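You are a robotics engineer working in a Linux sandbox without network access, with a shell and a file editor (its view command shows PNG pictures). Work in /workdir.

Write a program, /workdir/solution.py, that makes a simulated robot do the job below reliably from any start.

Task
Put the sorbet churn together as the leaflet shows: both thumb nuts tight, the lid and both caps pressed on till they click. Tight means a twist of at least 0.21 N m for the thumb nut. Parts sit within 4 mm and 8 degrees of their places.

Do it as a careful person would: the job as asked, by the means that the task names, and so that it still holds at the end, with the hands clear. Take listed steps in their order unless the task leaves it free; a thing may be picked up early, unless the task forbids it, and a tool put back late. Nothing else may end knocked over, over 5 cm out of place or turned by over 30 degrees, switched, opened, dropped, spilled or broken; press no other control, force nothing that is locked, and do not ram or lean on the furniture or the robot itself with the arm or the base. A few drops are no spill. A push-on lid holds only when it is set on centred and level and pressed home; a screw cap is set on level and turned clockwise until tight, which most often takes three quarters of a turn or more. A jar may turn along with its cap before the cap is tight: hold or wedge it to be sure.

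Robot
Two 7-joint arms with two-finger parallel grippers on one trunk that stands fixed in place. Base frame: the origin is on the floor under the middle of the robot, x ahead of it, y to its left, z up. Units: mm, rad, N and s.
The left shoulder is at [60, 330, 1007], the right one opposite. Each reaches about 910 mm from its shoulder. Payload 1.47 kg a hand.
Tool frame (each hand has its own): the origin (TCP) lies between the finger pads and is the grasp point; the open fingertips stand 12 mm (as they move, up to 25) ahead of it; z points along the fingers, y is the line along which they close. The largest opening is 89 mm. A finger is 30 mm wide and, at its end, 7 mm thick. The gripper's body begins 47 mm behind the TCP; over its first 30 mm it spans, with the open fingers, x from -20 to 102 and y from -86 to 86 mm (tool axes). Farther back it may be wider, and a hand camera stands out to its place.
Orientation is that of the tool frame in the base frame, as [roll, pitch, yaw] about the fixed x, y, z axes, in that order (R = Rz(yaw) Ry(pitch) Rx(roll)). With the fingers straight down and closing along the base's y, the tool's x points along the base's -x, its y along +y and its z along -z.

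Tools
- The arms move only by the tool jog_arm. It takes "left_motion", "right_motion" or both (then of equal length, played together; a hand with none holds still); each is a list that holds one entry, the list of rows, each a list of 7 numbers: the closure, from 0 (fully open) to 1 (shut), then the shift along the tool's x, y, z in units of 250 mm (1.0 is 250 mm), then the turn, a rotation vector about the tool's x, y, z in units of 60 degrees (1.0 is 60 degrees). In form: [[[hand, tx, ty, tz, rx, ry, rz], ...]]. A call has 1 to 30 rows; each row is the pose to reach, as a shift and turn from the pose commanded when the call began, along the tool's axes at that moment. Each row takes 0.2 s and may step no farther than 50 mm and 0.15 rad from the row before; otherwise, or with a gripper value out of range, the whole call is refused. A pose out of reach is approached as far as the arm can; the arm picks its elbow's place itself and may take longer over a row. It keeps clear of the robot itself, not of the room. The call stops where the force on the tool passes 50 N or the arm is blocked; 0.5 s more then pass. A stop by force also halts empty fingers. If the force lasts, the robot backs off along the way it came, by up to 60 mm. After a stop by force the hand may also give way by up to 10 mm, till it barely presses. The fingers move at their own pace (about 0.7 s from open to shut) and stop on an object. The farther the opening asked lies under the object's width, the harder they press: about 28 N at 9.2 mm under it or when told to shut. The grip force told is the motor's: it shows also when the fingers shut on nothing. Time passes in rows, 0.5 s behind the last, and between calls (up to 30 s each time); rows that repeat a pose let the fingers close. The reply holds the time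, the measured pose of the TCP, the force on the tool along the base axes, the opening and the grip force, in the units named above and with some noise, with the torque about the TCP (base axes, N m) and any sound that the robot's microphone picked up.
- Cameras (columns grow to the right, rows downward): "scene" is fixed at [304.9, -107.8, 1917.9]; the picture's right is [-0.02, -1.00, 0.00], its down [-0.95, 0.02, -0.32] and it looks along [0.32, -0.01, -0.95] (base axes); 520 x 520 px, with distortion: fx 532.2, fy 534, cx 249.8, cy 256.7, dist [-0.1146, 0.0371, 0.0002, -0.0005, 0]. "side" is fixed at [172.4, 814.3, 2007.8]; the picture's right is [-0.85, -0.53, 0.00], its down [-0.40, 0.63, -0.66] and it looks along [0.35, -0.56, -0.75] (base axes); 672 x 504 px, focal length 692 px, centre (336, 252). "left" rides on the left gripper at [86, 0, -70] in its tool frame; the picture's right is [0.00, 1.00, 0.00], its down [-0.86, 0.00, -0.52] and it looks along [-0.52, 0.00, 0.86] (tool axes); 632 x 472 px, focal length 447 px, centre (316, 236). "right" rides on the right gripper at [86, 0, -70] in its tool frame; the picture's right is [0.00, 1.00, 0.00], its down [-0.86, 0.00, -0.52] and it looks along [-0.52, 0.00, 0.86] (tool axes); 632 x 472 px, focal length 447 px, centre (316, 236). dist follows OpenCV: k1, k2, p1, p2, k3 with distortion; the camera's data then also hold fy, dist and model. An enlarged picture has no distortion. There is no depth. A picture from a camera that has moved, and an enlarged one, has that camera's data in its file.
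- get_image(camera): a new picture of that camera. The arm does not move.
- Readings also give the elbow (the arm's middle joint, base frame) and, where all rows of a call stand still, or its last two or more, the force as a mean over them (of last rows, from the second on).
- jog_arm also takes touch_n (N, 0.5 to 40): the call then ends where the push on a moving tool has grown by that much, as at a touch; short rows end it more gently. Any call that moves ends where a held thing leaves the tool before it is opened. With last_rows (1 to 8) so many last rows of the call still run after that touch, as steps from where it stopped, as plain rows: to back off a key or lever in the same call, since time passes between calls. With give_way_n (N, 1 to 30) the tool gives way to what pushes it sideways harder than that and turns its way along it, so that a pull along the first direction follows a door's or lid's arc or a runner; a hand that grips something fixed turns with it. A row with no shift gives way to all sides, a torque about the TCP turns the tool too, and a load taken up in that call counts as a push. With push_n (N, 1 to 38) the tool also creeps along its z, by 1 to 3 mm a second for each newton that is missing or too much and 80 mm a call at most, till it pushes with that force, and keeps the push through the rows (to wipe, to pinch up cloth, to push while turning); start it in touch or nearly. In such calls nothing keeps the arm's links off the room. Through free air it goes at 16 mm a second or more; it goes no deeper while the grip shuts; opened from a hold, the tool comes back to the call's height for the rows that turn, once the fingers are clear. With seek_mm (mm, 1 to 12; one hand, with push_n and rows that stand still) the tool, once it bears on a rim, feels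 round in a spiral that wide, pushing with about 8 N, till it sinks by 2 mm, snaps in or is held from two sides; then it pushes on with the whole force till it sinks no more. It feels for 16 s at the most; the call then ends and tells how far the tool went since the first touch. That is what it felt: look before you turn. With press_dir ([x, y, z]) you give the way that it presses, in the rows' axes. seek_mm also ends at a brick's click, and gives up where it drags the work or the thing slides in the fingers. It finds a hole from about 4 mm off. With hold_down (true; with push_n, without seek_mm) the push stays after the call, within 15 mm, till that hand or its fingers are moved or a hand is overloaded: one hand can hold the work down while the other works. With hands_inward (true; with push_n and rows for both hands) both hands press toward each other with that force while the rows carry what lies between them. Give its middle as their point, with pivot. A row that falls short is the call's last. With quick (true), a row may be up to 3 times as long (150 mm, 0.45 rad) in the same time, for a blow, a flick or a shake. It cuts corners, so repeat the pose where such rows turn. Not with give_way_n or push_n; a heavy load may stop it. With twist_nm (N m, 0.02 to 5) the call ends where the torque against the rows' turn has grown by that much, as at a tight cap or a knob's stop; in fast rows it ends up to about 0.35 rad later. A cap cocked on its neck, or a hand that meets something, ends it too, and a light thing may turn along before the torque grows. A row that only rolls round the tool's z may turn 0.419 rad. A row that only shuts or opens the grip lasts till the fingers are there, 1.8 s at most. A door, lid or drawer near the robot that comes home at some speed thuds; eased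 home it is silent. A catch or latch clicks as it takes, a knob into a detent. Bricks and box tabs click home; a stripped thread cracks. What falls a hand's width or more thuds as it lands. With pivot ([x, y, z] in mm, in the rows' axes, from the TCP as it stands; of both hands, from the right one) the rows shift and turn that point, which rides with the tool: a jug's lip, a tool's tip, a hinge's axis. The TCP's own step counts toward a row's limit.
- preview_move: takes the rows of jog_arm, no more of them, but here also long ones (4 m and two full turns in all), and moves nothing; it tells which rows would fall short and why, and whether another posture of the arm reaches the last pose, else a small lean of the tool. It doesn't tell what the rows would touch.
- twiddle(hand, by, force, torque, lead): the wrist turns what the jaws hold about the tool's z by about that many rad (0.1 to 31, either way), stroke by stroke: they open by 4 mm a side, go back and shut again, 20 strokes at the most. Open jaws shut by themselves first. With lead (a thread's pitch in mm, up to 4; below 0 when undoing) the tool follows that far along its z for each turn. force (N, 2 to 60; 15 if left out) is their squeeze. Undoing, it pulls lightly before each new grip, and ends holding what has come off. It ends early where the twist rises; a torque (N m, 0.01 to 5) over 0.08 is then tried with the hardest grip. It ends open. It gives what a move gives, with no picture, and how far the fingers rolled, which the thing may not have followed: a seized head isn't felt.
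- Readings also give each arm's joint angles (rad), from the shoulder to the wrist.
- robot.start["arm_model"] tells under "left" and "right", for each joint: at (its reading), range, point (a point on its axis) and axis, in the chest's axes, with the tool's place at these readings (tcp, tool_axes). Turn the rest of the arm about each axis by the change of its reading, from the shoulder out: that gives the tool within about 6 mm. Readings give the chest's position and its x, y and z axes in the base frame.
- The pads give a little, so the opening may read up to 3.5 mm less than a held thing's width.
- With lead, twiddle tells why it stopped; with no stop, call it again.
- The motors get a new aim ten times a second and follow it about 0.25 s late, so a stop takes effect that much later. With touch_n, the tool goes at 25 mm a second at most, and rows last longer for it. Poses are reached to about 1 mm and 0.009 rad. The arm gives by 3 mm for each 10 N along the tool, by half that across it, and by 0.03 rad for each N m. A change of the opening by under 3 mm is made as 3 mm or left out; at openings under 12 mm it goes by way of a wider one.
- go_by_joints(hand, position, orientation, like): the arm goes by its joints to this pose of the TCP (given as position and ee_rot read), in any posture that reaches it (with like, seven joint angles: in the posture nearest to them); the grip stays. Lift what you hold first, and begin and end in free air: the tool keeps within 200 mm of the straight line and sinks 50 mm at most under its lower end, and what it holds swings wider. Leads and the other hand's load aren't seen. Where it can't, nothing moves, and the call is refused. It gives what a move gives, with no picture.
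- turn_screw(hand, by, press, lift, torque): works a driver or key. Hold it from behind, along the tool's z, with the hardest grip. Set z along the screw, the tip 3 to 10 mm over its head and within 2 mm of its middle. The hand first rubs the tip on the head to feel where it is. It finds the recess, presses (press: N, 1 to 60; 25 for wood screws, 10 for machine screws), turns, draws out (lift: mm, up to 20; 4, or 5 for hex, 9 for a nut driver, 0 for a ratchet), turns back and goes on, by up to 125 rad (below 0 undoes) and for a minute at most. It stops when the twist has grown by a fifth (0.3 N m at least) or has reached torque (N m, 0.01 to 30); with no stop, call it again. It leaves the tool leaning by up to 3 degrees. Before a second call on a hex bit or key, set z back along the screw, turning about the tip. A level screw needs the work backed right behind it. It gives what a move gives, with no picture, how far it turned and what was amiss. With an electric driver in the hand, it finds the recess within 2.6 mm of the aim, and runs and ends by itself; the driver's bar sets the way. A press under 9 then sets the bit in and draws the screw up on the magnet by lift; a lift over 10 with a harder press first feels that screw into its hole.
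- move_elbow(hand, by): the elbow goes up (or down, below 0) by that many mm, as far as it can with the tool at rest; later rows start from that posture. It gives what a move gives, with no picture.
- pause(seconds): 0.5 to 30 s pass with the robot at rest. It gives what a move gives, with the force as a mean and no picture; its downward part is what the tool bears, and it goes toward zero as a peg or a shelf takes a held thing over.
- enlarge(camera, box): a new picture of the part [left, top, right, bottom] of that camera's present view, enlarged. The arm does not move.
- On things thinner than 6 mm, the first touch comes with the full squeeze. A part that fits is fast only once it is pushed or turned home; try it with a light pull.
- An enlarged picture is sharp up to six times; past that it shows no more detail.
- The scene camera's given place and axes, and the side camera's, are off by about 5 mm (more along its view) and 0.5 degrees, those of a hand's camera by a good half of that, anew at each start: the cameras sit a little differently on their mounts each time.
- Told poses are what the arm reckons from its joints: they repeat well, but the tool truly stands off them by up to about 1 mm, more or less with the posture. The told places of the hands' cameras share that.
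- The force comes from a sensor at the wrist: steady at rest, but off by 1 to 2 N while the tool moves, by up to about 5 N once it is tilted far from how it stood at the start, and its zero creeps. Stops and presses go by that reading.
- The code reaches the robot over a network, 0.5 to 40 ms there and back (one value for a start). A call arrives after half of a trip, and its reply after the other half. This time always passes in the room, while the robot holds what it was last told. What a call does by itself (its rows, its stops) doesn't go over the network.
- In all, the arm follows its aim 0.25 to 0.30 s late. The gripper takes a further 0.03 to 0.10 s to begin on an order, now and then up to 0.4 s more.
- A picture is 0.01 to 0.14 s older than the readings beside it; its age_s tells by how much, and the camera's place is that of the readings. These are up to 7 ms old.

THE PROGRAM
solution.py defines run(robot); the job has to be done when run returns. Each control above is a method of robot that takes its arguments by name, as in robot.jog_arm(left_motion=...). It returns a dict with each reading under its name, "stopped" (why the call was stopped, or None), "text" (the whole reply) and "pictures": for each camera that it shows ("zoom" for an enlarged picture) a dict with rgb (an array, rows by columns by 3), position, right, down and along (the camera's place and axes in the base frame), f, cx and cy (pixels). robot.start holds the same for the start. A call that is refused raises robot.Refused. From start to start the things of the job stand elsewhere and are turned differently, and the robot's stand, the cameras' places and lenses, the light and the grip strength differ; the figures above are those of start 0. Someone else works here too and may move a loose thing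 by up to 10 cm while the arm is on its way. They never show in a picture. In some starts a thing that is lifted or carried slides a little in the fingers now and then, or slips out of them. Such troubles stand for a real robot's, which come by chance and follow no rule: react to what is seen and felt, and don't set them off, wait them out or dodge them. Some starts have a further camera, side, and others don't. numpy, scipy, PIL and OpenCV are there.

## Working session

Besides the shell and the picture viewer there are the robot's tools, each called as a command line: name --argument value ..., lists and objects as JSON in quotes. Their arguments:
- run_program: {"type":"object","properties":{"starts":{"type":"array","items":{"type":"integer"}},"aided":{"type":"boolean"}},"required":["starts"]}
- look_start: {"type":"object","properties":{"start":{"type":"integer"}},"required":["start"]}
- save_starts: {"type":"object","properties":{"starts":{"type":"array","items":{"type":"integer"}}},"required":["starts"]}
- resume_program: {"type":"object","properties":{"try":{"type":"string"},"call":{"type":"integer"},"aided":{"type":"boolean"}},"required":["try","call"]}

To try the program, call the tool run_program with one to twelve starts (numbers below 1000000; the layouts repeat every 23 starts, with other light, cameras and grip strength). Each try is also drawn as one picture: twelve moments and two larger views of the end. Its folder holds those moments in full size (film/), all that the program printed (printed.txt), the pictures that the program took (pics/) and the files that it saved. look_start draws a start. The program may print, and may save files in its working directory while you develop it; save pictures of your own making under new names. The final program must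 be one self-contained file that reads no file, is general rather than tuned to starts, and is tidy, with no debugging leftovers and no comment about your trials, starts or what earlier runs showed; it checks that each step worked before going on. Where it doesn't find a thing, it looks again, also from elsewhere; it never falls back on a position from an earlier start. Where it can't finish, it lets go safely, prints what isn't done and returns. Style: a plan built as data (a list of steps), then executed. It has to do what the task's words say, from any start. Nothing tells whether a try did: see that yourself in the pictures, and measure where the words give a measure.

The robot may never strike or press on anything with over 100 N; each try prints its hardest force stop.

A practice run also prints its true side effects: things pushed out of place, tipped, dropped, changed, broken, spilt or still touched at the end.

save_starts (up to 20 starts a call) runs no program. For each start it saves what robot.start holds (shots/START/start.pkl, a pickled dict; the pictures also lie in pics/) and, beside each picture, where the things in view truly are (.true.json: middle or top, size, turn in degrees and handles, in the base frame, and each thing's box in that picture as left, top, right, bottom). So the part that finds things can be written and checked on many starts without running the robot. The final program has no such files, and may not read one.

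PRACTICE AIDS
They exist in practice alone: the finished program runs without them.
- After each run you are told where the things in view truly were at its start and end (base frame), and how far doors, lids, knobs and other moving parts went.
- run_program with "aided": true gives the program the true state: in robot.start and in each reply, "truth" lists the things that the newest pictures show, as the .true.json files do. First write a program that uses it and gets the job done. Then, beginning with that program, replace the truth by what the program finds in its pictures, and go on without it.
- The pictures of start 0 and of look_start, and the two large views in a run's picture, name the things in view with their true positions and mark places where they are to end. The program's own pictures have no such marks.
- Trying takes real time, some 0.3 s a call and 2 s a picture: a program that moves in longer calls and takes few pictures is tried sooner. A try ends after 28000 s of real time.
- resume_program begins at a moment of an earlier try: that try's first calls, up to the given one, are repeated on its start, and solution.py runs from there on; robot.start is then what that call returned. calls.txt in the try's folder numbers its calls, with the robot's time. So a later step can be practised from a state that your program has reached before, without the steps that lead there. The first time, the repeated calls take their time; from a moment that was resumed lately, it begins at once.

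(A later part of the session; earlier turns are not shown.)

```bash
cd /workdir/dev; cat p4_hand.py p5_bench.py
```

```text
# ------------------------------------------------------------------- hands

OPEN = 89.0
LENS = frame((86, 0, -70), np.column_stack([(0, 1, 0), (-0.8551, 0, -0.5185), (-0.5185, 0, 0.8551)]))
UPPER_ARM, FOREARM = 298.0, 351.0
REST_JOINTS = [-0.06, -0.67, -0.07, 2.29, -0.05, 1.51, -0.12]
PLUMB = 31.0         # the lean at which a hand's camera looks straight down


class Trouble(Exception):
    """Something did not go as planned."""


def tool_pose(position, heading, lean=0.0, roll=0.0):
    """The tool pointing down, its camera toward `heading` and its wrist leaning away from there."""
    return frame(position, spin((0, 0, heading)) @ spin((0, -lean, 0)) @ spin((180 + roll, 0, 0)))


def camera_on(point, distance, heading, lean):
    """The tool's pose at which its camera looks at the point."""
    camera = tool_pose((0, 0, 0), heading, lean) @ LENS
    return tool_pose(point - distance * camera[:3, 2] - camera[:3, 3], heading, lean)


def fingertip(width):
    """How far the fingertips stand ahead of the TCP."""
    return math.sqrt(55 ** 2 - (width / 2 - 9.035) ** 2) - 30.04


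def gripper_solids(width):
    """The fingers from their tips back, then the body, the camera and the wrist."""
    tip, inner = fingertip(width), width / 2
    links = [(16, inner + 7, (tip - 42, tip)), (13, inner + 15, (tip - 42, tip - 14)),
             (16, inner + 30, (-50, tip - 37)), (18, 54 + 0.36 * width, (-77, tip - 58))]
    return ([block((-x, x), (side * inner, side * outer), z) for x, outer, z in links for side in (1, -1)]
            + [block((-38, 38), (-52, 52), (-110, -47)), block((20, 104), (-18, 18), (-110, -47)),
               drum(48, -300, -110)])


@lru_cache(maxsize=None)
def gripper_skin(width):
    spacings = (4.5, 4.5, 7, 7, 10, 10, 12, 12, 13, 13, 25)
    return np.vstack([solid.skin(spacing) for solid, spacing in zip(gripper_solids(width), spacings)])


class Hand:
    """One arm with its gripper and camera."""

    def __init__(self, robot, name):
        self.robot, self.name = robot, name
        self.side = 1 if name == "left" else -1
        self.shoulder = vec(60, 330 * self.side, 1007)
        self.opening = OPEN              # as asked for
        self.load = None                 # the thing in the jaws
        self.held = None                 # its pose in the tool's frame
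        self.load_width = 0.0
        self.heard = ""
        self.lens = None                 # the camera's pose in the tool's frame
        self.read(robot.start)
        self.reset()
        self.resting = False

    def read(self, reply):
        position, angles, self.force, self.torque, self.joints, self.elbow = (
            vec(*reply[f"{self.name}_{key}"])
            for key in ("position", "ee_rot", "ft_force", "ft_torque", "joint angles", "elbow"))
        self.width = reply[f"{self.name}_width"]
        self.pose = frame(position, Rotation.from_euler("xyz", angles).as_matrix())
        self.heard += "".join(line for line in reply["text"].splitlines() if line.startswith("heard"))

    def call(self, control, **arguments):
        try:
            reply = getattr(self.robot, control)(**arguments)
        except self.robot.Refused as refusal:
            raise Trouble(f"{control} was refused: {refusal}") from refusal
        self.read(reply)
        if self.load and self.width < self.load_width - 4:
            lost, self.load = self.load, None
            lost.pose, lost.state, lost.score = upright(*(self.pose @ self.held)[:3, 3]), "loose", 0.0
            raise Trouble(f"the {lost.kind.name} slipped out of the jaws")
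        return reply

    def reset(self):
        """Takes the measured pose for the commanded one."""
        self.aim, self.trim = self.pose, np.zeros(6)

    def skin(self):
        """Points on the gripper and its load, in the tool's frame."""
        points = gripper_skin(round(self.width))
        return points if self.load is None else np.vstack([points, apply(self.held, self.load.kind.shape.skin)])

    def solids(self):
        """The gripper and the forearm."""
        wrist = self.shoulder + self.wrist(self.pose)
        along = Rotation.align_vectors([self.elbow - wrist], [UP])[0].as_matrix()
        return ([solid.placed(self.pose) for solid in gripper_solids(self.width)]
                + [drum(70, -70, FOREARM).placed(frame(wrist, along))])

    def look(self, blockers=()):
        self.call("pause", seconds=0.5)
        view = View(self.robot.get_image(camera=self.name)["pictures"][self.name], [*self.solids()[:6], *blockers])
        if self.lens is None:
            self.lens = inverse(self.pose) @ view.pose
        view.pose = self.pose @ self.lens
        return view

    # What the arm can do

    def azimuth(self, pose):
        return bearing(pose[:3, 3] - self.shoulder)

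    def wrist_turn(self, pose):
        return wrap(yaw_of(pose) - self.azimuth(pose))

    def wrist(self, pose):
        """From the shoulder to the wrist."""
        flange = pose[:3, 3] - 247 * pose[:3, 2] - self.shoulder
        return flange - 76 * unit(flange - (flange @ pose[:3, 2]) * pose[:3, 2])

    def margin(self, pose):
        """How far the arm is from being stretched at that pose."""
        return UPPER_ARM + FOREARM - np.linalg.norm(self.wrist(pose))

    def bend(self, pose):
        """The angle of the wrist with the elbow up; near 0 the wrist flips over."""
        wrist = self.wrist(pose)
        length = np.linalg.norm(wrist)
        corner = math.acos(min(1.0, (length ** 2 + FOREARM ** 2 - UPPER_ARM ** 2) / (2 * length * FOREARM)))
        outward = pose[:3, 2] @ unit(wrist * (1, 1, 0))
        return 77 - math.degrees(corner - math.asin(wrist[2] / length) + math.atan2(outward, -pose[2, 2]))

    def strain(self, pose):
        """A cost for awkward poses; endless for those out of reach."""
        margin, turn, bend = self.margin(pose), abs(self.wrist_turn(pose)), self.bend(pose)
        if margin < 0 or turn > 150 or bend < 12:
            return math.inf
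        return max(0.0, 45 - margin) ** 2 / 50 + turn / 40 + max(0.0, turn - 100) ** 2 / 50 + max(0.0, 28 - bend) ** 2 / 4

    def within_reach(self, pose):
        while self.margin(pose) < 4:
            pose = shifted(pose, -3 * unit(self.wrist(pose)) * (1, 1, 0.1))
        return pose

    def between(self, start, goal, pace):
        """The poses on the straight way, `pace` mm apart; the wrist does not pass its stop."""
        ends = []
        for pose in (start, goal):
            roll, pitch, _ = Rotation.from_matrix(pose[:3, :3]).as_euler("xyz", degrees=True)
            ends.append(vec(*pose[:3, 3], self.azimuth(pose) + self.wrist_turn(pose), -pitch, wrap(roll - 180)))
        way = ends[1] - ends[0]
        if abs(wrap(way[3])) < 30:
            way[3] = wrap(way[3])
        count = max(1, math.ceil(np.linalg.norm(way[:3]) / pace), math.ceil(np.linalg.norm(way[3:]) / 5))
        return [tool_pose(point[:3], *point[3:]) for point in ends[0] + np.outer(np.arange(1, count + 1) / count, way)]

    # Moving

    def jog(self, poses, **options):
        self.resting = False
        steps = [inverse(self.aim) @ pose for pose in poses]
        rows = [vec(1 - self.opening / OPEN, *step[:3, 3] / 250, *turn_of(step[:3, :3]) / 60).tolist()
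                for step in steps]
        return self.call("jog_arm", **{f"{self.name}_motion": [rows]}, **options)

    def follow(self, poses, **options):
        """Moves through the poses; tells whether it got to their end with no touch."""
        for first in range(0, len(poses), 30):
            part = poses[first:first + 30]
            stopped = self.jog(part, **options)["stopped"]
            if not stopped:
                self.aim = part[-1]
            elif "as was asked" in stopped:
                along = unit(part[-1][:3, 3] - self.aim[:3, 3])
                self.aim = shifted(part[-1], along * (along @ (self.pose - part[-1])[:3, 3]))
                return False
            else:
                self.reset()
                raise Trouble(stopped)
        return True

    def go(self, goal, pace=40.0, **options):
        return self.follow(self.between(self.aim, nudged(goal, self.trim), pace), **options)

    def shift(self, by, pace=40.0, **options):
        return self.follow(self.between(self.aim, shifted(self.aim, by), pace), **options)

    def descend(self, goal, heights, touch=6.0):
        """Comes down on the goal by way of the heights over it, trimming the arm's error at each."""
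        for height in heights:
            wanted = shifted(goal, height * UP)
            pace = float(np.clip(np.linalg.norm((wanted - self.pose)[:3, 3]) / 6, 2, 5))
            if not self.go(wanted, pace, touch_n=touch):
                return False
            self.trim += 0.5 * gap_to(wanted, self.pose)
        return True

    def press(self, newtons, rows=6, **options):
        down = self.pose[:3, :3].T @ -UP
        reply = self.jog([self.aim] * rows, push_n=newtons, press_dir=down.tolist(), **options)
        self.reset()
        return reply

    def relieve(self, idle):
        """Backs off until the tool bears about the force `idle` again."""
        for _ in range(4):
            excess = self.force - idle
            if excess[2] < 2:
                break
            self.shift(excess * (0.1, 0.1, 0.3), 4)

    def set_jaws(self, opening):
        self.opening = float(np.clip(opening, 0, OPEN))
        self.jog([self.aim])

    def unwind(self):
        """Turns the wrist back from near its stop."""
        self.reset()
        turn = -self.side * math.degrees(self.joints[6])
        if abs(turn) > 90:
            self.follow([nudged(self.aim, vec(0, 0, 0, 0, 0, part))
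                         for part in np.linspace(0, turn * 0.7, 28)[1:]])

    def raise_elbow(self):
        aside = (self.elbow - self.shoulder) @ np.cross(UP, unit(self.wrist(self.pose) * (1, 1, 0)))
        if abs(aside) > 60:
            self.call("move_elbow", hand=self.name, by=200)

    def rest(self):
        """Goes by the joints to a plain posture beside the trunk."""
        self.call("go_by_joints", hand=self.name, position=[340.0, 380.0 * self.side, 1080.0],
                  orientation=[math.pi, 0.0, 0.0], like=REST_JOINTS)
        self.reset()
        self.resting = True


# ------------------------------------------------------------------- bench

SEEN = 0.55          # the least likeness at which a thing counts as seen
SURE = 0.7           # the likeness at which no better place is sought for it
STANDING = (3, 3, 0.4, 0.02, 0.02, 3)       # how far the pose of a thing on the table may be off
ASKEW = (4, 4, 4, 6, 6, 5)                  # the same for one that may rest on something else
AREA = (480, 1040), (-760, 760)


@dataclass(eq=False)
class Thing:
    kind: Kind
    pose: np.ndarray = None
    score: float = 0.0           # its likeness when last seen; 0 while its place isn't known
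    state: str = "loose"         # or "held", "perched" (dropped onto its seat), "fitted", "fixed"
    rough: bool = True           # until a hand's camera has seen it
    askew: bool = False          # it does not stand flat on the table or a tray

    @property
    def position(self):
        return self.pose[:3, 3]

    def distance(self, points, enough):
        return self.kind.shape.distance(self.pose, points, enough)


class Bench:
    """What is known of the things on the table."""

    def __init__(self):
        self.things = [Thing(kind) for kind in PARTS + (LEAFLET, TRAY) for _ in range(kind.count)]
        self.tub = self.things[0]
        self.sides = AREA[1]

    def known(self, kind=None, but=()):
        return [thing for thing in self.things if thing.score and thing.state != "held"
                and kind in (None, thing.kind) and thing not in but]

    def missing(self):
        return list(dict.fromkeys(thing.kind for thing in self.things if not thing.score))

    def doubtful(self, kind):
        return any(thing.kind is kind and thing.state == "loose" and (thing.rough or thing.score < 0.85)
                   for thing in self.things)

    def churn(self):
        return [self.tub] + [thing for thing in self.things if thing.state == "fitted"]

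    def fitted(self, kind):
        return next(thing for thing in self.churn() if thing.kind is kind)

    def solids(self, but=()):
        return [solid for thing in self.things if thing.score and thing not in but
                for solid in thing.kind.shape.placed(thing.pose)]

    def floor(self, kind, pose):
        """The height at which a thing stands at that place."""
        on_tray = any((np.abs((inverse(tray.pose) @ pose)[:2, 3]) < (148, 118)).all() for tray in self.known(TRAY))
        return TABLE + TRAY_FLOOR * (on_tray and kind is not TRAY)

    def berth(self, points, but=(), enough=25.0):
        """How far the points keep from the things and from the table's sides, up to `enough`."""
        sides = min(points[:, 1].min() - self.sides[0], self.sides[1] - points[:, 1].max())
        return min([enough, sides] + [thing.distance(points, enough) for thing in self.known(but=but)])

    def put(self, thing, pose):
        """Sets a thing's pose; the parts that are fitted go along with the tub."""
        if thing is self.tub and thing.pose is not None:
            pose = min(TUB.alike(pose), key=lambda other: abs(wrap(yaw_of(other) - yaw_of(thing.pose))))
            for part in self.churn()[1:]:
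                part.pose = pose @ inverse(thing.pose) @ part.pose
        thing.pose = pose

    def model(self, kind):
        """What a thing of that kind looks like: the tub is taken with the parts that are on it."""
        parts = [part.kind.shape.moved(inverse(self.tub.pose) @ part.pose) for part in self.churn()[1:]]
        return replace(TUB, shape=TUB.shape.joined(parts), period=360) if kind is TUB and parts else kind

    def around(self, thing):
        """The solids that may hide a thing."""
        return self.solids(self.churn() if thing is self.tub else [thing])

    def accept(self, thing, pose, score, least=SEEN):
        if score >= least:
            self.put(thing, pose)
            thing.score, thing.rough = score, False
        return score >= least

    def refit(self, view, thing, spread, reach, least=SEEN):
        """Sets a thing's pose right by the picture; tells whether it was seen."""
        kind = self.model(thing.kind)
        return self.accept(thing, *refine(view, kind, thing.pose, self.around(thing), spread, reach), least)

    def review(self, view):
        """Brings the loose things in view up to date, and forgets those that aren't where they were."""
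        for thing in self.known():
            kind, is_tub = thing.kind, thing is self.tub
            if thing.state != "loose":
                continue
            exposure = view.exposure(self.model(kind).shape, thing.pose, self.around(thing))
            if exposure < (0.04 if is_tub else 0.35):
                continue
            if kind.grips and not is_tub and not thing.askew:
                thing.pose = shifted(thing.pose, (self.floor(kind, thing.pose) - thing.position[2]) * UP)
            if not thing.rough and self.refit(view, thing, ASKEW if thing.askew else STANDING, 3.0, SURE):
                continue
            if exposure < (0.15 if is_tub else 0.55) or self.accept(thing, *self.search_near(view, thing)[0]):
                continue
            if kind.grips and not is_tub and self.refit(view, thing, ASKEW, 5.0, SURE + 0.1):
                thing.askew = True
            elif exposure > 0.3 and (thing.rough or kind.grips):
                thing.score = 0.0

    def search(self, view, kind, centres, count, others_at):
        """The likeliest poses of that kind at the centres, each with its likeness."""
        finds, model = [], self.model(kind)
        for pose in itertools.islice(likely_poses(view, model, centres), count):
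            pose[2, 3] = self.floor(kind, pose)
            others = others_at(pose)
            pose, score = refine(view, model, pose, others, (5, 5, 0.4, 0.02, 0.02, 8), 1.5 * kind.step)
            if view.exposure(model.shape, pose) > 0.55 and view.exposure(model.shape, pose, others) > 0.3:
                finds.append((pose, score))
        return finds

    def search_near(self, view, thing, span=20):
        """Poses near a thing's own with their likeness, the best first."""
        (x, y, z), others = thing.position, self.around(thing)
        centres = grid((x - span, x + span), (y - span, y + span), z, thing.kind.step)
        finds = [refine(view, self.model(thing.kind), thing.pose, others, STANDING, 6.0)]
        finds += self.search(view, thing.kind, centres, 4, lambda pose: others)
        return sorted(finds, key=lambda find: -find[1])

    def seek(self, view, kind, rough=False):
        """Searches the whole picture for things of that kind."""
        def others_at(pose):
            rivals = [thing for thing in self.known() if self.clash(thing, kind, pose)]
            return self.solids(rivals + self.churn() * (kind is TUB))

        centres = grid(*AREA, TABLE + TRAY_FLOOR / 2, kind.step)
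        centres = centres[view.inside(view.project(centres), 10)]
        for pose, score in self.search(view, kind, centres, 6 + 3 * kind.count, others_at) if len(centres) else ():
            if score >= SEEN:
                self.offer(Thing(kind, pose, score, rough=rough))

    def outline(self):
        """The outline of the part of the table that is known to bear things."""
        points = [apply(thing.pose, thing.kind.shape.skin) for thing in self.known() if thing.kind is not LEAFLET]
        return cv2.convexHull(np.vstack(points)[:, :2].astype(np.float32))

    @staticmethod
    def clash(thing, kind, pose):
        """Whether a thing of that kind at that pose would take this thing's room."""
        if kind is thing.kind and apart(thing.pose, pose) < (200 if kind in (TRAY, LEAFLET) else 15):
            return True
        if thing.kind is RACK or TRAY in (kind, thing.kind) and TUB not in (kind, thing.kind) and kind is not thing.kind:
            return False
        return (thing.distance(apply(pose, kind.shape.skin), 1) < -2
                or kind.shape.distance(pose, apply(thing.pose, thing.kind.shape.skin), 1) < -2)

    def offer(self, find):
        """Takes a find on, unless what is known speaks against it."""
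        def weight(thing):
            return thing.score * np.ptp(thing.kind.shape.bounds, axis=0).sum() ** 0.3 * (0.8 if thing.rough else 1)

        riders = self.churn()[1:] if find.kind is TUB else []
        rivals = [thing for thing in self.known(but=riders) if self.clash(thing, find.kind, find.pose)]
        free = [thing for thing in self.things if thing.kind is find.kind and thing.state == "loose"]
        if not free:
            return
        thing = min(free, key=lambda thing: (thing not in rivals, weight(thing)))
        if all(other.state == "loose" and weight(other) < weight(find) for other in rivals + [thing]):
            for other in rivals:
                other.score = 0.0
            self.put(thing, find.pose)
            thing.score, thing.rough, thing.askew = find.score, find.rough, find.askew


def calibrate(views, tub):
    """From pictures of the tub from several sides: the correction of a hand camera's mount,
    the tub's pose, and how well these fit."""
    def camera(number, told):
        return lambda x: shifted(told @ nudged(frame(), x[:6]), x[12 + 3 * number:15 + 3 * number])

    views = [copy.copy(view) for view in views]
    sights = [Sight(view, TUB.shape, lambda x: nudged(tub, x[6:12]), camera=camera(number, view.pose))
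              for number, view in enumerate(views)]
    spread = [2.5, 2.5, 6, 0.4, 0.4, 0.4] + [10, 10, 0.3, 0.02, 0.02, 4] + [0.4] * 3 * len(views)
    x = adjust(sights, spread, np.geomspace(18, 0.8, 14))
    pose = nudged(tub, x[6:12])
    return nudged(frame(), x[:6]), pose, np.mean([likeness(view, TUB, pose, ()) for view in views])
```

```bash
cd /workdir/dev; cat p6_plan.py; cat hooks.py
```

```text
# ------------------------------------------------------------------ grasps

LEANS = {18: 0, 12: 1, 24: 1, 30: 3, 6: 4, 0: 6, 36: 7, -12: 12, 42: 14}      # each with its cost
GAPS = {7.0: 0, 4.5: 2, 3.0: 6}                                               # between a finger and the part
RELEASE_GAP = 4.5
AWKWARD = 34.0                                                                # the highest cost of a pose that is planned


def hold_pose(grip, line, tips, lean, roll):
    """The tool's pose in the frame of the part."""
    tip, slope = fingertip(grip.width), math.radians(lean)
    back = float(np.clip(tip * math.tan(slope), -9, 9))
    height = tips + (16 - abs(back)) * abs(math.sin(slope)) + (grip.width / 2 + 12) * abs(math.radians(roll))
    return tool_pose((*grip.at, height), line - 90, lean, roll) @ frame((back, 0, -tip))


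def crowding(berth):
    return math.inf if berth < 0.3 else max(0.0, 36 / berth - 3.6)


def bearable(cost):
    return cost if cost < AWKWARD else math.inf


@dataclass
class Grasp:
    hand: Hand
    thing: Thing
    grip: Grip
    pose: np.ndarray         # the tool's
    held: np.ndarray         # the part's, in the frame of the shut tool
    rise: float              # from there, the fingertips are clear of the part
    opening: float = OPEN


class Planner:
    """Chooses how to take and set down a part so that the arm reaches and the gripper has room."""

    def __init__(self, bench, hands):
        self.bench, self.hands = bench, hands

    def berth(self, pose, width, but=()):
        return self.bench.berth(apply(pose, gripper_skin(round(min(width, OPEN)))), but, 10.0)

    def setting(self, hand, thing, width, held, goals, lift):
        """The best of the goals for a part held like that, and its cost."""
        def strain(goal):
            tool = goal @ inverse(held)
            return max(hand.strain(tool), hand.strain(shifted(tool, lift * UP)))

        def room(goal):
            return crowding(self.berth(goal @ inverse(held), width + 2 * RELEASE_GAP, [thing]))

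        return cheapest([(strain(goal), goal) for goal in goals], room)

    def grasp(self, things, goals, lift, former=None):
        """The best way to take one of the things to one of the goals, or None."""
        kind, options, settings = things[0].kind, [], {}
        for number, (grip, line, tips, lean, roll) in enumerate(self.holds(kind)):
            hold = hold_pose(grip, line, tips, lean, roll)
            held = inverse(hold)
            plain = grip.cost + LEANS[lean] + 3 * abs(roll) + 2 * grip.tips.index(tips)
            rise = max(30.0, kind.top - tips + 15)
            for hand, thing in itertools.product(self.hands, things):
                for alike in kind.alike(thing.pose) if kind is not TUB else [thing.pose]:
                    pose = alike @ hold
                    if hand.margin(pose) > 0:
                        cost = plain + bearable(max(hand.strain(pose), hand.strain(shifted(pose, rise * UP))))
                        if former is not None:
                            cost += 6 * (hand is not former.hand or np.abs(pose - former.pose)[:3, :3].max() > 0.08
                                         or thing is not former.thing)
                        options.append((cost, (number, Grasp(hand, thing, grip, pose, held, rise))))

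        def further_cost(option):
            number, grasp = option
            key = number, grasp.hand
            if key not in settings:
                settings[key] = self.setting(grasp.hand, grasp.thing, grasp.grip.width, grasp.held, goals, lift)[1]
            return settings[key] + bearable(self.choose_opening(grasp)) if settings[key] < AWKWARD else math.inf

        best, _ = cheapest(options, further_cost)

    @staticmethod
    def holds(kind):
        for grip in kind.grips:
            lines = grip.lines or (range(0, int(kind.period), 15) if kind.period else (0,))
            if kind.period == 360 or kind is TUB:
                lines = {(line + flip) % 360 for line in lines for flip in (0, 180)}
            yield from itertools.product([grip], lines, grip.tips, LEANS, grip.rolls)

    def choose_opening(self, grasp):
        """Sets how wide the jaws come down; gives the cost of the room that they have."""
        width, thing = grasp.grip.width, grasp.thing
        shut = self.berth(grasp.pose, width, [thing])

        def room(opening):
            if thing.distance(apply(grasp.pose, gripper_skin(round(opening))), 1.0) < 0.5:
                return math.inf
            return crowding(min(shut, self.berth(grasp.pose, opening, [thing])))

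        if crowding(shut) > AWKWARD:
            return math.inf
        openings = [(cost, min(width + 2 * (gap + grasp.grip.spare), OPEN)) for gap, cost in GAPS.items()]
        grasp.opening, cost = cheapest(openings, room)
        return cost

    def free_spots(self, thing):
        """Poses in which the thing could stand clear of all else."""
        outline, spots = self.bench.outline(), []
        radius = np.abs(thing.kind.shape.bounds)[:, :2].max()
        for point in grid(*AREA, 0, 30):
            inside = cv2.pointPolygonTest(outline, tuple(point[:2]), True)
            if inside > min(radius, 40) and min(hand.strain(tool_pose(point + 800 * UP, hand.azimuth(frame(point))))
                                                for hand in self.hands) < 5:
                for yaw in (0, 90) if thing.kind.period else (0,):
                    pose = upright(*point[:2], self.bench.floor(thing.kind, frame(point)), yaw)
                    berth = self.bench.berth(apply(pose, thing.kind.shape.skin), [thing], 45.0)
                    if berth > 12:
                        spots.append((apart(pose, thing.pose) / 10 - berth, pose))
        return [alike for _, pose in sorted(spots, key=lambda spot: spot[0])[:6] for alike in thing.kind.alike(pose)]

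    def post_strain(self, tub):
        """The cost of each hand working upright over the post on its own side."""
        cost = 0.0
        for hand in self.hands:
            post = post_of(tub, hand) + 200 * UP
            cost += hand.strain(tool_pose(post, hand.azimuth(frame(post))))
        return cost + max(0.0, abs(wrap(yaw_of(tub) - 90, 180)) - 40)

    def tub_spot(self):
        """Where to draw the tub so that both posts are in reach; None if it can stay."""
        tub, outline = self.bench.tub, self.bench.outline()
        if self.post_strain(tub.pose) < 8:
            return None
        x, y = tub.position[:2]
        depth = min(50.0, cv2.pointPolygonTest(outline, (x, y), True))
        options = []
        for point in grid((x - 160, x + 60), (y - 80, y + 80), tub.position[2], 10):
            if cv2.pointPolygonTest(outline, tuple(point[:2]), True) >= depth:
                for yaw in range(40, 141, 10):
                    spot = upright(*point, yaw)
                    cost = apart(spot, tub.pose) / 25 + abs(wrap(yaw - yaw_of(tub.pose), 180)) / 20
                    options.append((cost + abs(yaw - 90) / 15 + self.post_strain(spot), spot))

        def room(spot):
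            berths = [self.bench.berth(apply(pose, TUB.shape.skin), [tub], 40.0) for pose in slide(tub.pose, spot)]
            return crowding(min(berths) / 2) + (40 - berths[-1]) / 8

        spot, _ = cheapest(options, room)
        if spot is None:
            raise Trouble("there is no place for the tub where both posts are in reach")
        return slide(tub.pose, spot)[-1]


def post_of(tub, hand):
    """The foot of the post on that hand's side."""
    return max(apply(tub, [(POST, 0, 0), (-POST, 0, 0)]), key=lambda point: point[1] * hand.side)


def slide(start, goal):
    """The tub's poses on its way across the table, by the least turn."""
    turn = wrap(yaw_of(goal) - yaw_of(start), 180)
    count = max(1, math.ceil(apart(start, goal) / 12), math.ceil(abs(turn) / 5))
    way = vec(*(goal - start)[:3, 3], 0, 0, turn)
    return [nudged(start, way * (i + 1) / count) for i in range(count)]


# ---- dev hooks (never part of the final program)
import pickle, time, traceback, copy
np.set_printoptions(precision=1,suppress=True,linewidth=200)
LOG=open('log.txt','w');NOW=[0.0,0,0];TRUTH=[[]];GF=[0];VIEWS=[];T0=time.time()
NAMES={'tub':'churn tub','canister':'steel canister','paddle':'churn paddle','lid':'canister lid','tray':'baking tray'}
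def log(*a): print(f'{NOW[0]:5.0f} #{NOW[1]}',*a,file=LOG,flush=True)
def terr(kind,pose):
    tt=[x for x in TRUTH[0] if x['name']==NAMES.get(kind.name,kind.name)]
    if not tt: return ''
    c=apply(pose,(24.5 if kind is CRANK else 0,0,kind.top/2))
    x=min(tt,key=lambda x:np.linalg.norm(c-x['centre']))
    return f"err{c-x['centre']}"+(f" yaw{wrap(yaw_of(pose)-x['yaw'],kind.period):.1f}" if kind.period else '')+(f" T{x['tilt']}" if x['tilt'] else '')
class Spy:
    def __init__(s,robot): s.robot=robot;s.start=robot.start;s.Refused=robot.Refused
    def __getattr__(s,name):
        def f(**kw):
            r=getattr(s.robot,name)(**kw);NOW[1]+=1;NOW[2]+=name=='get_image';NOW[0]=r.get('time_s',NOW[0])
            GF[0]=max(r.get('left_grasp_force',0),r.get('right_grasp_force',0))
            if r.get('pictures') and 'truth' in r: TRUTH[0]=r['truth']
            ex=' | '.join(l for l in r['text'].split('\n') if l and not l.startswith(('left_','right_','time_s','chest','left joints','right joints','hardest','stops so')) and 'as was asked' not in l)
            if r.get('stopped') and 'as was asked' in r['stopped']:
                n='left' if 'left_motion' in kw else 'right';log('      touch',np.array(r[n+'_position']),np.array(r[n+'_ft_force']))
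            if ex and name!='get_image': log('      <',name,ex[:330])
            return r
        return f
def wrapm(cls,name,after):
    old=getattr(cls,name)
    def new(self,*a,**k):
        t=time.process_time();r=old(self,*a,**k);after(self,r,time.process_time()-t,*a,**k);return r
    setattr(cls,name,new)
def hp(p): return f'{p[:3,3]} h{yaw_of(p):.0f} t{math.degrees(math.asin(p[2,0])):.0f}'
def things(b,only=lambda t:True): return ' '.join(f"{t.kind.name[-5:]}:{t.score:.2f}{'r'*t.rough}"+(terr(t.kind,t.pose)[3:] if t.score else '') for t in b.things if t.kind is not RACK and only(t))
wrapm(Planner,'grasp',lambda s,r,dt,*a,**k:log('   plan',f'{dt:.1f}s',r and f"{r.hand.name} {hp(r.pose)} open{r.opening:.0f} at{vec(*r.grip.at)} margin{r.hand.margin(r.pose):.0f} berth{s.berth(r.pose,r.opening,[r.thing]):.1f} score{r.thing.score:.2f} {terr(r.thing.kind,r.thing.pose)}"))
wrapm(Planner,'tub_spot',lambda s,r,dt:log('   spot',f'{dt:.1f}s',hp(s.bench.tub.pose),'->',r is not None and (hp(r),round(s.post_strain(r),1))))
wrapm(Job,'find_all',lambda s,r,dt:log('   ',f'{dt:.0f}s',things(s.bench),s.bench.sides))
wrapm(Job,'survey',lambda s,r,dt:dt>.3 and log('   ',f'{dt:.0f}s',things(s.bench)))
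wrapm(Job,'calibrate_cameras',lambda s,r,dt:log('   ',[gap_to(h.lens,LENS) for h in s.hands],things(s.bench,lambda t:t.kind is TUB)))
wrapm(Job,'grab',lambda s,r,dt,*a:r and log('   grabbed w',r.width,'f',r.force,GF[0]))
wrapm(Job,'straddle',lambda s,r,dt,h,*a,**k:log('   straddle',h.name,f'height {r:.1f}',hp(h.pose),h.force,terr(NUT,s.nut_on(h).pose)))
def nuts(job,h):
    r=job.robot.robot.get_image(camera=h.name);NOW[1]+=1;NOW[2]+=1
    return [(t['name'][-3:],t['yaw']) for t in r.get('truth',[]) if t['name'] in ('thumb nut','churn tub')]
wrapm(Job,'twist',lambda s,r,dt,h:(log(f'      TWIST {r}',' '.join(TQ)),TQ.clear()))
TQ=[];import sys
wrapm(Hand,'follow',lambda s,r,dt,p,**k:sys._getframe(2).f_code.co_name=='twist' and TQ.append(f'{s.torque[2]*100:.0f}/{s.width:.0f}'))
wrapm(Job,'sink',lambda s,r,dt,h,aim,goal,idle,*a:log('   sink',r,'off',(h.pose@h.held-goal)[:3,3],'f',h.force-idle))
wrapm(Job,'insert',lambda s,r,dt,h,fit,seat:log('   insert',r,'off',(h.pose@h.held-seat)[:3,3],hp(h.pose),'w',h.width))
wrapm(Hand,'press',lambda s,r,dt,n,**k:log('      press',n,k,s.pose[:3,3],s.force))
wrapm(Bench,'seek',lambda s,r,dt,v,kind,rough=False:NOW[0]>40 and log('      seek',f'{dt:.0f}s',things(s,lambda t:t.kind is kind)))
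_refit=Bench.refit
def refit(s,view,thing,spread,reach,least=SEEN):
    before=thing.pose;pose,score=refine(view,thing.kind,thing.pose,s.solids([thing]),spread,reach);r=_refit(s,view,thing,spread,reach,least)
    if thing.state=='fitted' or (thing is s.tub and (not r or np.abs(gap_to(pose,before)).max()>1)): log('      refit',thing.kind.name,f'{score:.2f}','by',gap_to(pose,before),terr(thing.kind,pose))
    return r
Bench.refit=refit
_fig=Job.find_in_grip
def fig(s,hand,view,*a):
    b=hand.held;state=snapshot(s);_fig(s,hand,view,*a);k=hand.load.kind;R=spin((0,0,yaw_of(hand.pose)))
    log('   in grip'+'0'*len(a),f'{likeness(view,k,hand.load.pose,s.bench.solids([hand.load])):.2f}','by',(gap_to(hand.pose@hand.held,hand.pose@b).reshape(2,3)@R).ravel(),terr(k,hand.load.pose))
    if sys._getframe(1).f_code.co_name!='look': VIEWS.append(dict(call=NOW[1],pic=NOW[2],hand=hand.name,pose=hand.pose,width=hand.width,before=state,after=snapshot(s),truth=TRUTH[0]))
Job.find_in_grip=fig
_look=Job.look
def look(s,hand):
    known=s.bench.known();state=snapshot(s);view=_look(s,hand)
    lost=[t.kind.name for t in known if not t.score]
    if lost: log('      LOST',lost)
    VIEWS.append(dict(call=NOW[1],pic=NOW[2],hand=hand.name,pose=hand.pose,width=hand.width,before=state,after=snapshot(s),truth=TRUTH[0]))
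    return view
Job.look=look
def snapshot(job):
    return dict(things=[(t.kind.name,t.pose,t.score,t.state,t.rough,t.askew) for t in job.bench.things],sides=job.bench.sides,at=job.calibrated_at,
      hands=[(h.lens,h.opening,h.resting,job.bench.things.index(h.load) if h.load else None,h.held,h.load_width) for h in job.hands])
def restore(job,d):
    K={k.name:k for k in PARTS+(TRAY,LEAFLET,RACK)};b=job.bench
    b.things[:]=[Thing(K[n],*r) for n,*r in d['things']];b.tub=b.things[0];b.sides=d['sides'];job.calibrated_at=d['at']
    for h,(h.lens,h.opening,h.resting,i,h.held,h.load_width) in zip(job.hands,d['hands']): h.load=None if i is None else b.things[i]
STATES={};_attempt=attempt
def attempt(job,name,action,*a,**k):
    STATES[NOW[1]]=(name,snapshot(job));log(name.upper(),f'(real {time.time()-T0:.0f}s cpu {time.process_time():.0f})');return _attempt(job,name,getattr(Job,action.__name__),*a,**k)
_init=Trouble.__init__
def init(s,*a): _init(s,*a);log('   TROUBLE',*a)
Trouble.__init__=init
_run=run
RESUME=globals().get('RESUME')
def run(robot):
    try:
        if RESUME:
            name,d=pickle.load(open(f'/workdir/runs/{RESUME[0]}/dev.pkl','rb'))['states'][RESUME[1]] if isinstance(RESUME,tuple) else pickle.loads(RESUME)
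            NOW[1]=CALL0;job=Job.__new__(Job);robot.start.setdefault('pictures',{}).update(scene=None);job.__init__(Spy(robot));restore(job,d)
            for step in PLAN[[p[0] for p in PLAN].index(name):]:
                if not attempt(job,*step): print('Not done',step[0]);break
        else: _run(Spy(robot))
    finally:
        log('END',f'(real {time.time()-T0:.0f}s cpu {time.process_time():.0f})');pickle.dump(dict(views=VIEWS,states=STATES),open('dev.pkl','wb'))
```

```bash
cd /workdir/dev; sed -n 1,330p p7_job.py
```

```text
# --------------------------------------------------------------------- job

CLEAR_HEIGHT = TABLE + 178       # over every loose part
BAR_TOP = 144.0
PITCH = 1.25
TIGHT = 0.28                     # N m as read, well over the 0.21 asked for

# Ways in which a load may be off in the jaws: the first guesses (ahead, up, swung), the spread round
# each (ahead, aside, up, and turned about these lines), and the least likeness that bears one out.
GRIPPED = [(ahead, 0, 0) for ahead in (0, 2, -2)], (1.5, 0.3, 0.08, 0.3, 0.3, 1.5), 0.45
SLID = [(0, -slid, 0) for slid in (0, 4, 8, 12)], (0.08, 0.1, 3, 0.3, 0.7, 0.5), 0.45
SWUNG = [(0, -slid, swing) for slid in (0, 6) for swing in range(-24, 25, 8)], (1.5, 0.3, 3, 0.3, 4, 1), 0.55


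@dataclass
class Fit:
    """How a part goes on: its seat in the frame of the part `on`, and the points, each in the
    frame of the part that guides it there, that its foot passes on the way down."""
    kind: Kind
    on: Kind
    seat: tuple
    gates: list
    yaws: tuple = (0,)
    aside: tuple = (-25, 0)      # where the hand stands, from over the first gate, to see it
    slack: float = 6.0           # stopped no higher than this over its seat, it is in
    click: bool = False


class Job:
    def __init__(self, robot):
        self.robot = robot
        self.hands = [Hand(robot, "left"), Hand(robot, "right")]
        self.bench = Bench()
        self.planner = Planner(self.bench, self.hands)
        self.calibrated_at = None

    # Moving about

    def room(self, hand, poses):
        skin = hand.skin()
        return min(self.bench.berth(apply(pose, skin)) for pose in poses)

    def travel(self, hand, goal, alone=True):
        """Takes the tool to the goal: up over the things, across, and down with care."""
        for other in self.hands:
            if alone and other is not hand:
                self.park(other)
        hand.reset()
        goal = hand.within_reach(goal)
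        direct = hand.between(hand.pose, goal, 10)
        if apart(hand.pose, goal) > 45 or self.room(hand, direct) < 6:
            for height in np.arange(max(hand.pose[2, 3], goal[2, 3]), 1200, 15):
                top, over = (hand.within_reach(shifted(pose, (height - pose[2, 3]) * UP)) for pose in (hand.pose, goal))
                bridge = [top] + hand.between(top, over, 20)
                if min(self.lowest(hand, top), self.lowest(hand, over)) >= CLEAR_HEIGHT and self.room(hand, bridge) > 15:
                    break
            else:
                raise Trouble("there is no free way for the hand")
            if top[2, 3] > hand.pose[2, 3] + 2:
                hand.go(top, 30)
            hand.raise_elbow()
            hand.go(over)
            hand.reset()
        if self.lowest(hand, goal) >= CLEAR_HEIGHT and self.room(hand, [goal]) > 15:
            hand.go(goal, 25)
        elif not hand.go(goal, 8, touch_n=8):
            raise Trouble("the hand touched something on its way")
        if np.abs(gap_to(goal, hand.pose)).max() > 8:
            raise Trouble("the arm fell short")

    @staticmethod
    def lowest(hand, pose):
        return apply(pose, hand.skin())[:, 2].min()

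    def park(self, hand):
        if not hand.resting:
            hand.reset()
            if self.lowest(hand, hand.pose) < CLEAR_HEIGHT + 90:
                hand.go(hand.within_reach(shifted(hand.pose, (CLEAR_HEIGHT + 90 - self.lowest(hand, hand.pose)) * UP)))
            hand.rest()

    # Looking

    def look(self, hand):
        view = hand.look([solid for other in self.hands if other is not hand for solid in other.solids()])
        if hand.load:
            self.find_in_grip(hand, view)
        self.bench.review(view)
        return view

    def find_in_grip(self, hand, view, cases=(SLID, SWUNG)):
        """Sets right where the load sits between the jaws, by the first of the cases that fits the picture."""
        kind, others = hand.load.kind, self.bench.solids([hand.load])
        pinch = upright(*apply(hand.pose, (0, 0, fingertip(hand.width) - 6)), yaw_of(hand.pose))

        def fitted(ahead, up, swing, spread):
            start = nudged(frame(), vec(ahead, 0, up, 0, swing, 0)) @ inverse(pinch) @ hand.pose @ hand.held
            sight = Sight(view, kind.shape, lambda x: pinch @ nudged(frame(), x) @ start, others)
            pose = sight.place(adjust([sight], spread, np.geomspace(2.5, 0.5, 5)))
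            return likeness(view, kind, pose, others) - 0.01 * abs(ahead) - 0.003 * (abs(up) + abs(swing)), pose

        for starts, spread, least in cases:
            score, pose = max((fitted(*start, spread) for start in starts), key=lambda find: find[0])
            if score > least:
                hand.held = inverse(hand.pose) @ pose
                break
        hand.load.pose = hand.pose @ hand.held

    def look_down(self, point, height=370):
        """A picture from straight over the point, by the hand on that side."""
        hand = self.hands[int(point[1] < self.bench.tub.position[1] if self.bench.tub.score else point[1] < 0)]
        poses = [camera_on(vec(*point[:2], TABLE), height, 0, lean) for lean in (PLUMB, 24, 16, 8)]
        self.travel(hand, next((pose for pose in poses if hand.bend(pose) > 22), poses[-1]))
        return self.look(hand)

    def look_over(self, kinds):
        """Seeks these kinds in the pictures of the fixed cameras."""
        for hand in self.hands:
            self.park(hand)
        for camera in ("scene", "side"):
            wanted = [kind for kind in self.bench.missing() if kind in kinds]
            if wanted and camera in self.robot.start["pictures"]:
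                view = View(self.robot.get_image(camera=camera)["pictures"][camera])
                for kind in wanted:
                    self.bench.seek(view, kind, rough=True)

    def hunt(self, kind, everywhere):
        """Looks for the missing things of that kind where they were last, from afar, and then all over the table."""
        things = [thing for thing in self.bench.things if thing.kind is kind]
        last = [thing.position for thing in things if not thing.score and thing.pose is not None]
        sweep = grid((620, 820), (self.bench.sides[0] + 200, self.bench.sides[1] - 150), TABLE, 190)
        for point in [*last, None, *sweep[:len(sweep) * everywhere]]:
            if kind in self.bench.missing():
                if point is None:
                    self.look_over([kind])
                else:
                    self.bench.seek(self.look_down(point), kind)
            for thing in things:
                if thing.score and thing.rough:
                    self.bench.seek(self.look_down(thing.position), kind)

    def find(self, kind):
        """The things of that kind that are still to be fitted."""
        for _ in range(2):
            for state in ("perched", "loose"):
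                things = [thing for thing in self.bench.known(kind) if thing.state == state and not thing.rough]
                if things:
                    return things
            self.hunt(kind, everywhere=True)
        raise Trouble(f"no {kind.name} is to be seen")

    def find_all(self):
        self.look_over(self.bench.missing())
        if self.bench.known(TRAY):
            span = self.bench.outline()[:, 0, 1]
            self.bench.sides = min(span.min() - 85, -500), max(span.max() + 120, 500)
        if not self.bench.tub.score:
            self.find(TUB)

    def calibrate_cameras(self):
        """Finds how each hand's camera sits on its mount, from pictures of the tub."""
        tub = self.bench.tub
        if self.calibrated_at is not None and np.abs(gap_to(tub.pose, self.calibrated_at)).max() < 15:
            return
        for hand in self.hands:
            views = []
            for turn in (0, -50, -100, 50, 100):
                poses = [camera_on(tub.position + 90 * UP, distance, hand.azimuth(tub.pose) + turn, lean)
                         for lean in (22, 31, 12, 38, 2, -12) for distance in (260, 310)]
                poses = [pose for pose in poses if hand.strain(pose) < 25 and self.lowest(hand, pose) > CLEAR_HEIGHT]
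                if poses:
                    self.travel(hand, poses[0])
                    views.append(hand.look())
            for start in (pose for view in views for pose, _ in self.bench.search_near(view, tub, 30)[:2]):
                mount, pose, score = calibrate(views, start)
                if score > SURE:
                    break
            else:
                tub.score = 0.0
                self.look_over([TUB])
                raise Trouble("the tub is not where it was seen")
            hand.lens = hand.lens @ mount
            self.bench.put(tub, pose)
            tub.score, tub.rough = score, False
        self.calibrated_at = tub.pose

    def survey(self):
        """Looks from near at all things whose places are in doubt."""
        views = []
        for thing in self.bench.known(TRAY) + self.bench.known():
            if thing.score and thing.rough and thing.kind is not LEAFLET:
                views.append(self.look_down(thing.position + (15, 0, 0)))
        for kind in (TRAY, *PARTS):
            for view in views:
                if self.bench.doubtful(kind):
                    self.bench.seek(view, kind)
                    self.bench.review(view)
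        for kind in PARTS:
            self.hunt(kind, everywhere=False)
        if not self.bench.known(RACK):
            self.bench.things += [Thing(RACK, pack.pose, 1.0, "fixed", False) for pack in self.bench.known(PACK)]

    # Taking and setting down

    def grab(self, kind, goals, lift):
        """Shuts the jaws on a thing of that kind, in a way that suits the goals."""
        grasp = None
        for _ in range(8):
            former, grasp = grasp, self.planner.grasp(self.find(kind), goals(), lift, grasp)
            if grasp is None:
                return None
            hand = grasp.hand
            off = np.abs(gap_to(shifted(grasp.pose, grasp.rise * UP), hand.pose))
            if former is not None and off.max() < 6:
                break
            near = former is not None and off[:2].max() < 30
            self.travel(hand, shifted(grasp.pose, (grasp.rise + (0 if near else 95)) * UP))
            hand.set_jaws(grasp.opening)
            view = self.look(hand)
            if not grasp.thing.score:
                self.bench.seek(view, kind)
        else:
            raise Trouble(f"the {kind.name} is seen somewhere else each time")
        hand.set_jaws(grasp.opening)
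        hand.reset()
        hand.descend(grasp.pose, (grasp.rise - 6, grasp.rise - 14, 0))
        if hand.pose[2, 3] > grasp.pose[2, 3] + 2.5:
            raise Trouble(f"the fingers met something beside the {kind.name}")
        miss = (inverse(hand.pose) @ grasp.pose)[:3, 3] * (1, 0, 1)
        hand.set_jaws(0)
        if not -4 < hand.width - grasp.grip.width < 2.5 + grasp.grip.spare:
            hand.set_jaws(grasp.opening)
            raise Trouble(f"the jaws did not close on the {kind.name}")
        hand.load, hand.held, hand.load_width = grasp.thing, shifted(grasp.held, miss), hand.width
        hand.load.state = "held"
        self.find_in_grip(hand, hand.look(), [GRIPPED])
        return hand

    def pick(self, kind, goals, lift):
        """Lifts a thing of that kind; one that can't be taken straight to a goal is first stood elsewhere."""
        hand = self.grab(kind, goals, lift)
        if hand is None:
            hand = self.grab(kind, lambda: self.planner.free_spots(self.find(kind)[0]), 30)
            if hand is not None:
                hand.shift(30 * UP, 10)
                self.set_down(hand)
                hand = self.grab(kind, goals, lift)
        if hand is None:
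            raise Trouble(f"the {kind.name} can't be gripped where it stands")
        hand.shift(30 * UP, 10)
        return hand

    def release(self, hand, state):
        """Opens the jaws and lifts them clear."""
        thing = hand.load
        thing.pose, thing.state = hand.pose @ hand.held, state
        hand.load = None
        hand.set_jaws(hand.width + 2 * (RELEASE_GAP + thing.kind.grips[0].spare) + 1)
        top = thing.position[2] + thing.kind.top
        hand.go(hand.within_reach(shifted(hand.aim, (top + 35 - self.lowest(hand, hand.pose)) * UP)), 15)
        hand.reset()

    def set_down(self, hand):
        """Stands the load on a free spot."""
        thing = hand.load
        spot, _ = self.planner.setting(hand, thing, hand.width, hand.held, self.planner.free_spots(thing), 30)
        if spot is None:
            raise Trouble(f"there is no free spot for the {thing.kind.name}")
        self.travel(hand, shifted(spot @ inverse(hand.held), 25 * UP))
        idle = hand.force
        hand.shift(-40 * UP, 2, touch_n=4)
        hand.relieve(idle)
        self.release(hand, "loose")
        thing.pose = spot

    def draw_tub(self):
        """Slides the tub to where each hand reaches the post on its side."""
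        tub = self.find(TUB)[0]
        for _ in range(3):
            spot = self.planner.tub_spot()
            if spot is None:
                break
            hand = self.grab(TUB, lambda: [slide(tub.pose, spot)[-1]], 0)
            if hand is None:
                raise Trouble("the tub can't be gripped")
            way = [pose @ inverse(hand.held) for pose in slide(tub.pose, spot)]
            hand.follow([shifted(pose, 1.5 * UP) for pose in way] + [way[-1]])
            self.release(hand, "loose")
            tub.pose = upright(*tub.position[:2], TABLE, yaw_of(tub.pose))
            self.look_down(tub.position)
            if apart(self.find(TUB)[0].pose, spot) < 8:
                break
        tub.pose = min(TUB.alike(tub.pose), key=lambda pose: abs(wrap(yaw_of(pose) - 90)))

    # Fitting

    def seats(self, fit):
        self.find(TUB)
        base = self.bench.fitted(fit.on).pose
        return [alike for yaw in fit.yaws for alike in fit.kind.alike(base @ upright(*fit.seat, yaw))]

    def gates(self, fit, seat):
        return [frame(apply(self.bench.fitted(guide).pose, point), seat[:3, :3]) for guide, point in fit.gates]

    def fit_part(self, fit):
        self.reclaim(fit)
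        self.survey()
        seat = self.seats(fit)[0]
        lift = (self.gates(fit, seat)[0] - seat)[2, 3] + 15
        hand = self.pick(fit.kind, lambda: self.seats(fit), lift)
        for attempt in range(3):
            seat = self.take_aim(hand, fit, lift)
            if self.insert(hand, fit, seat):
                break
            hand.go(hand.within_reach(shifted(seat @ inverse(hand.held), lift * UP)), 5)
        else:
            raise Trouble(f"the {fit.kind.name} does not go in")
        part = hand.load
        self.release(hand, "fitted")
        part.pose = frame((*part.position[:2], seat[2, 3]), part.pose[:3, :3])
        self.check_fitted(hand, part, seat)

    def reclaim(self, fit):
        """Looks whether a part that was lost near its seat has dropped into it."""
        for part in self.bench.things:
            if part.kind is fit.kind and not part.score and part.pose is not None \
                    and apart(part.pose, self.seats(fit)[0]) < 70:
                view, others = self.look_down(self.seats(fit)[0][:3, 3] + (20, 0, 0), 400), self.bench.solids()
```

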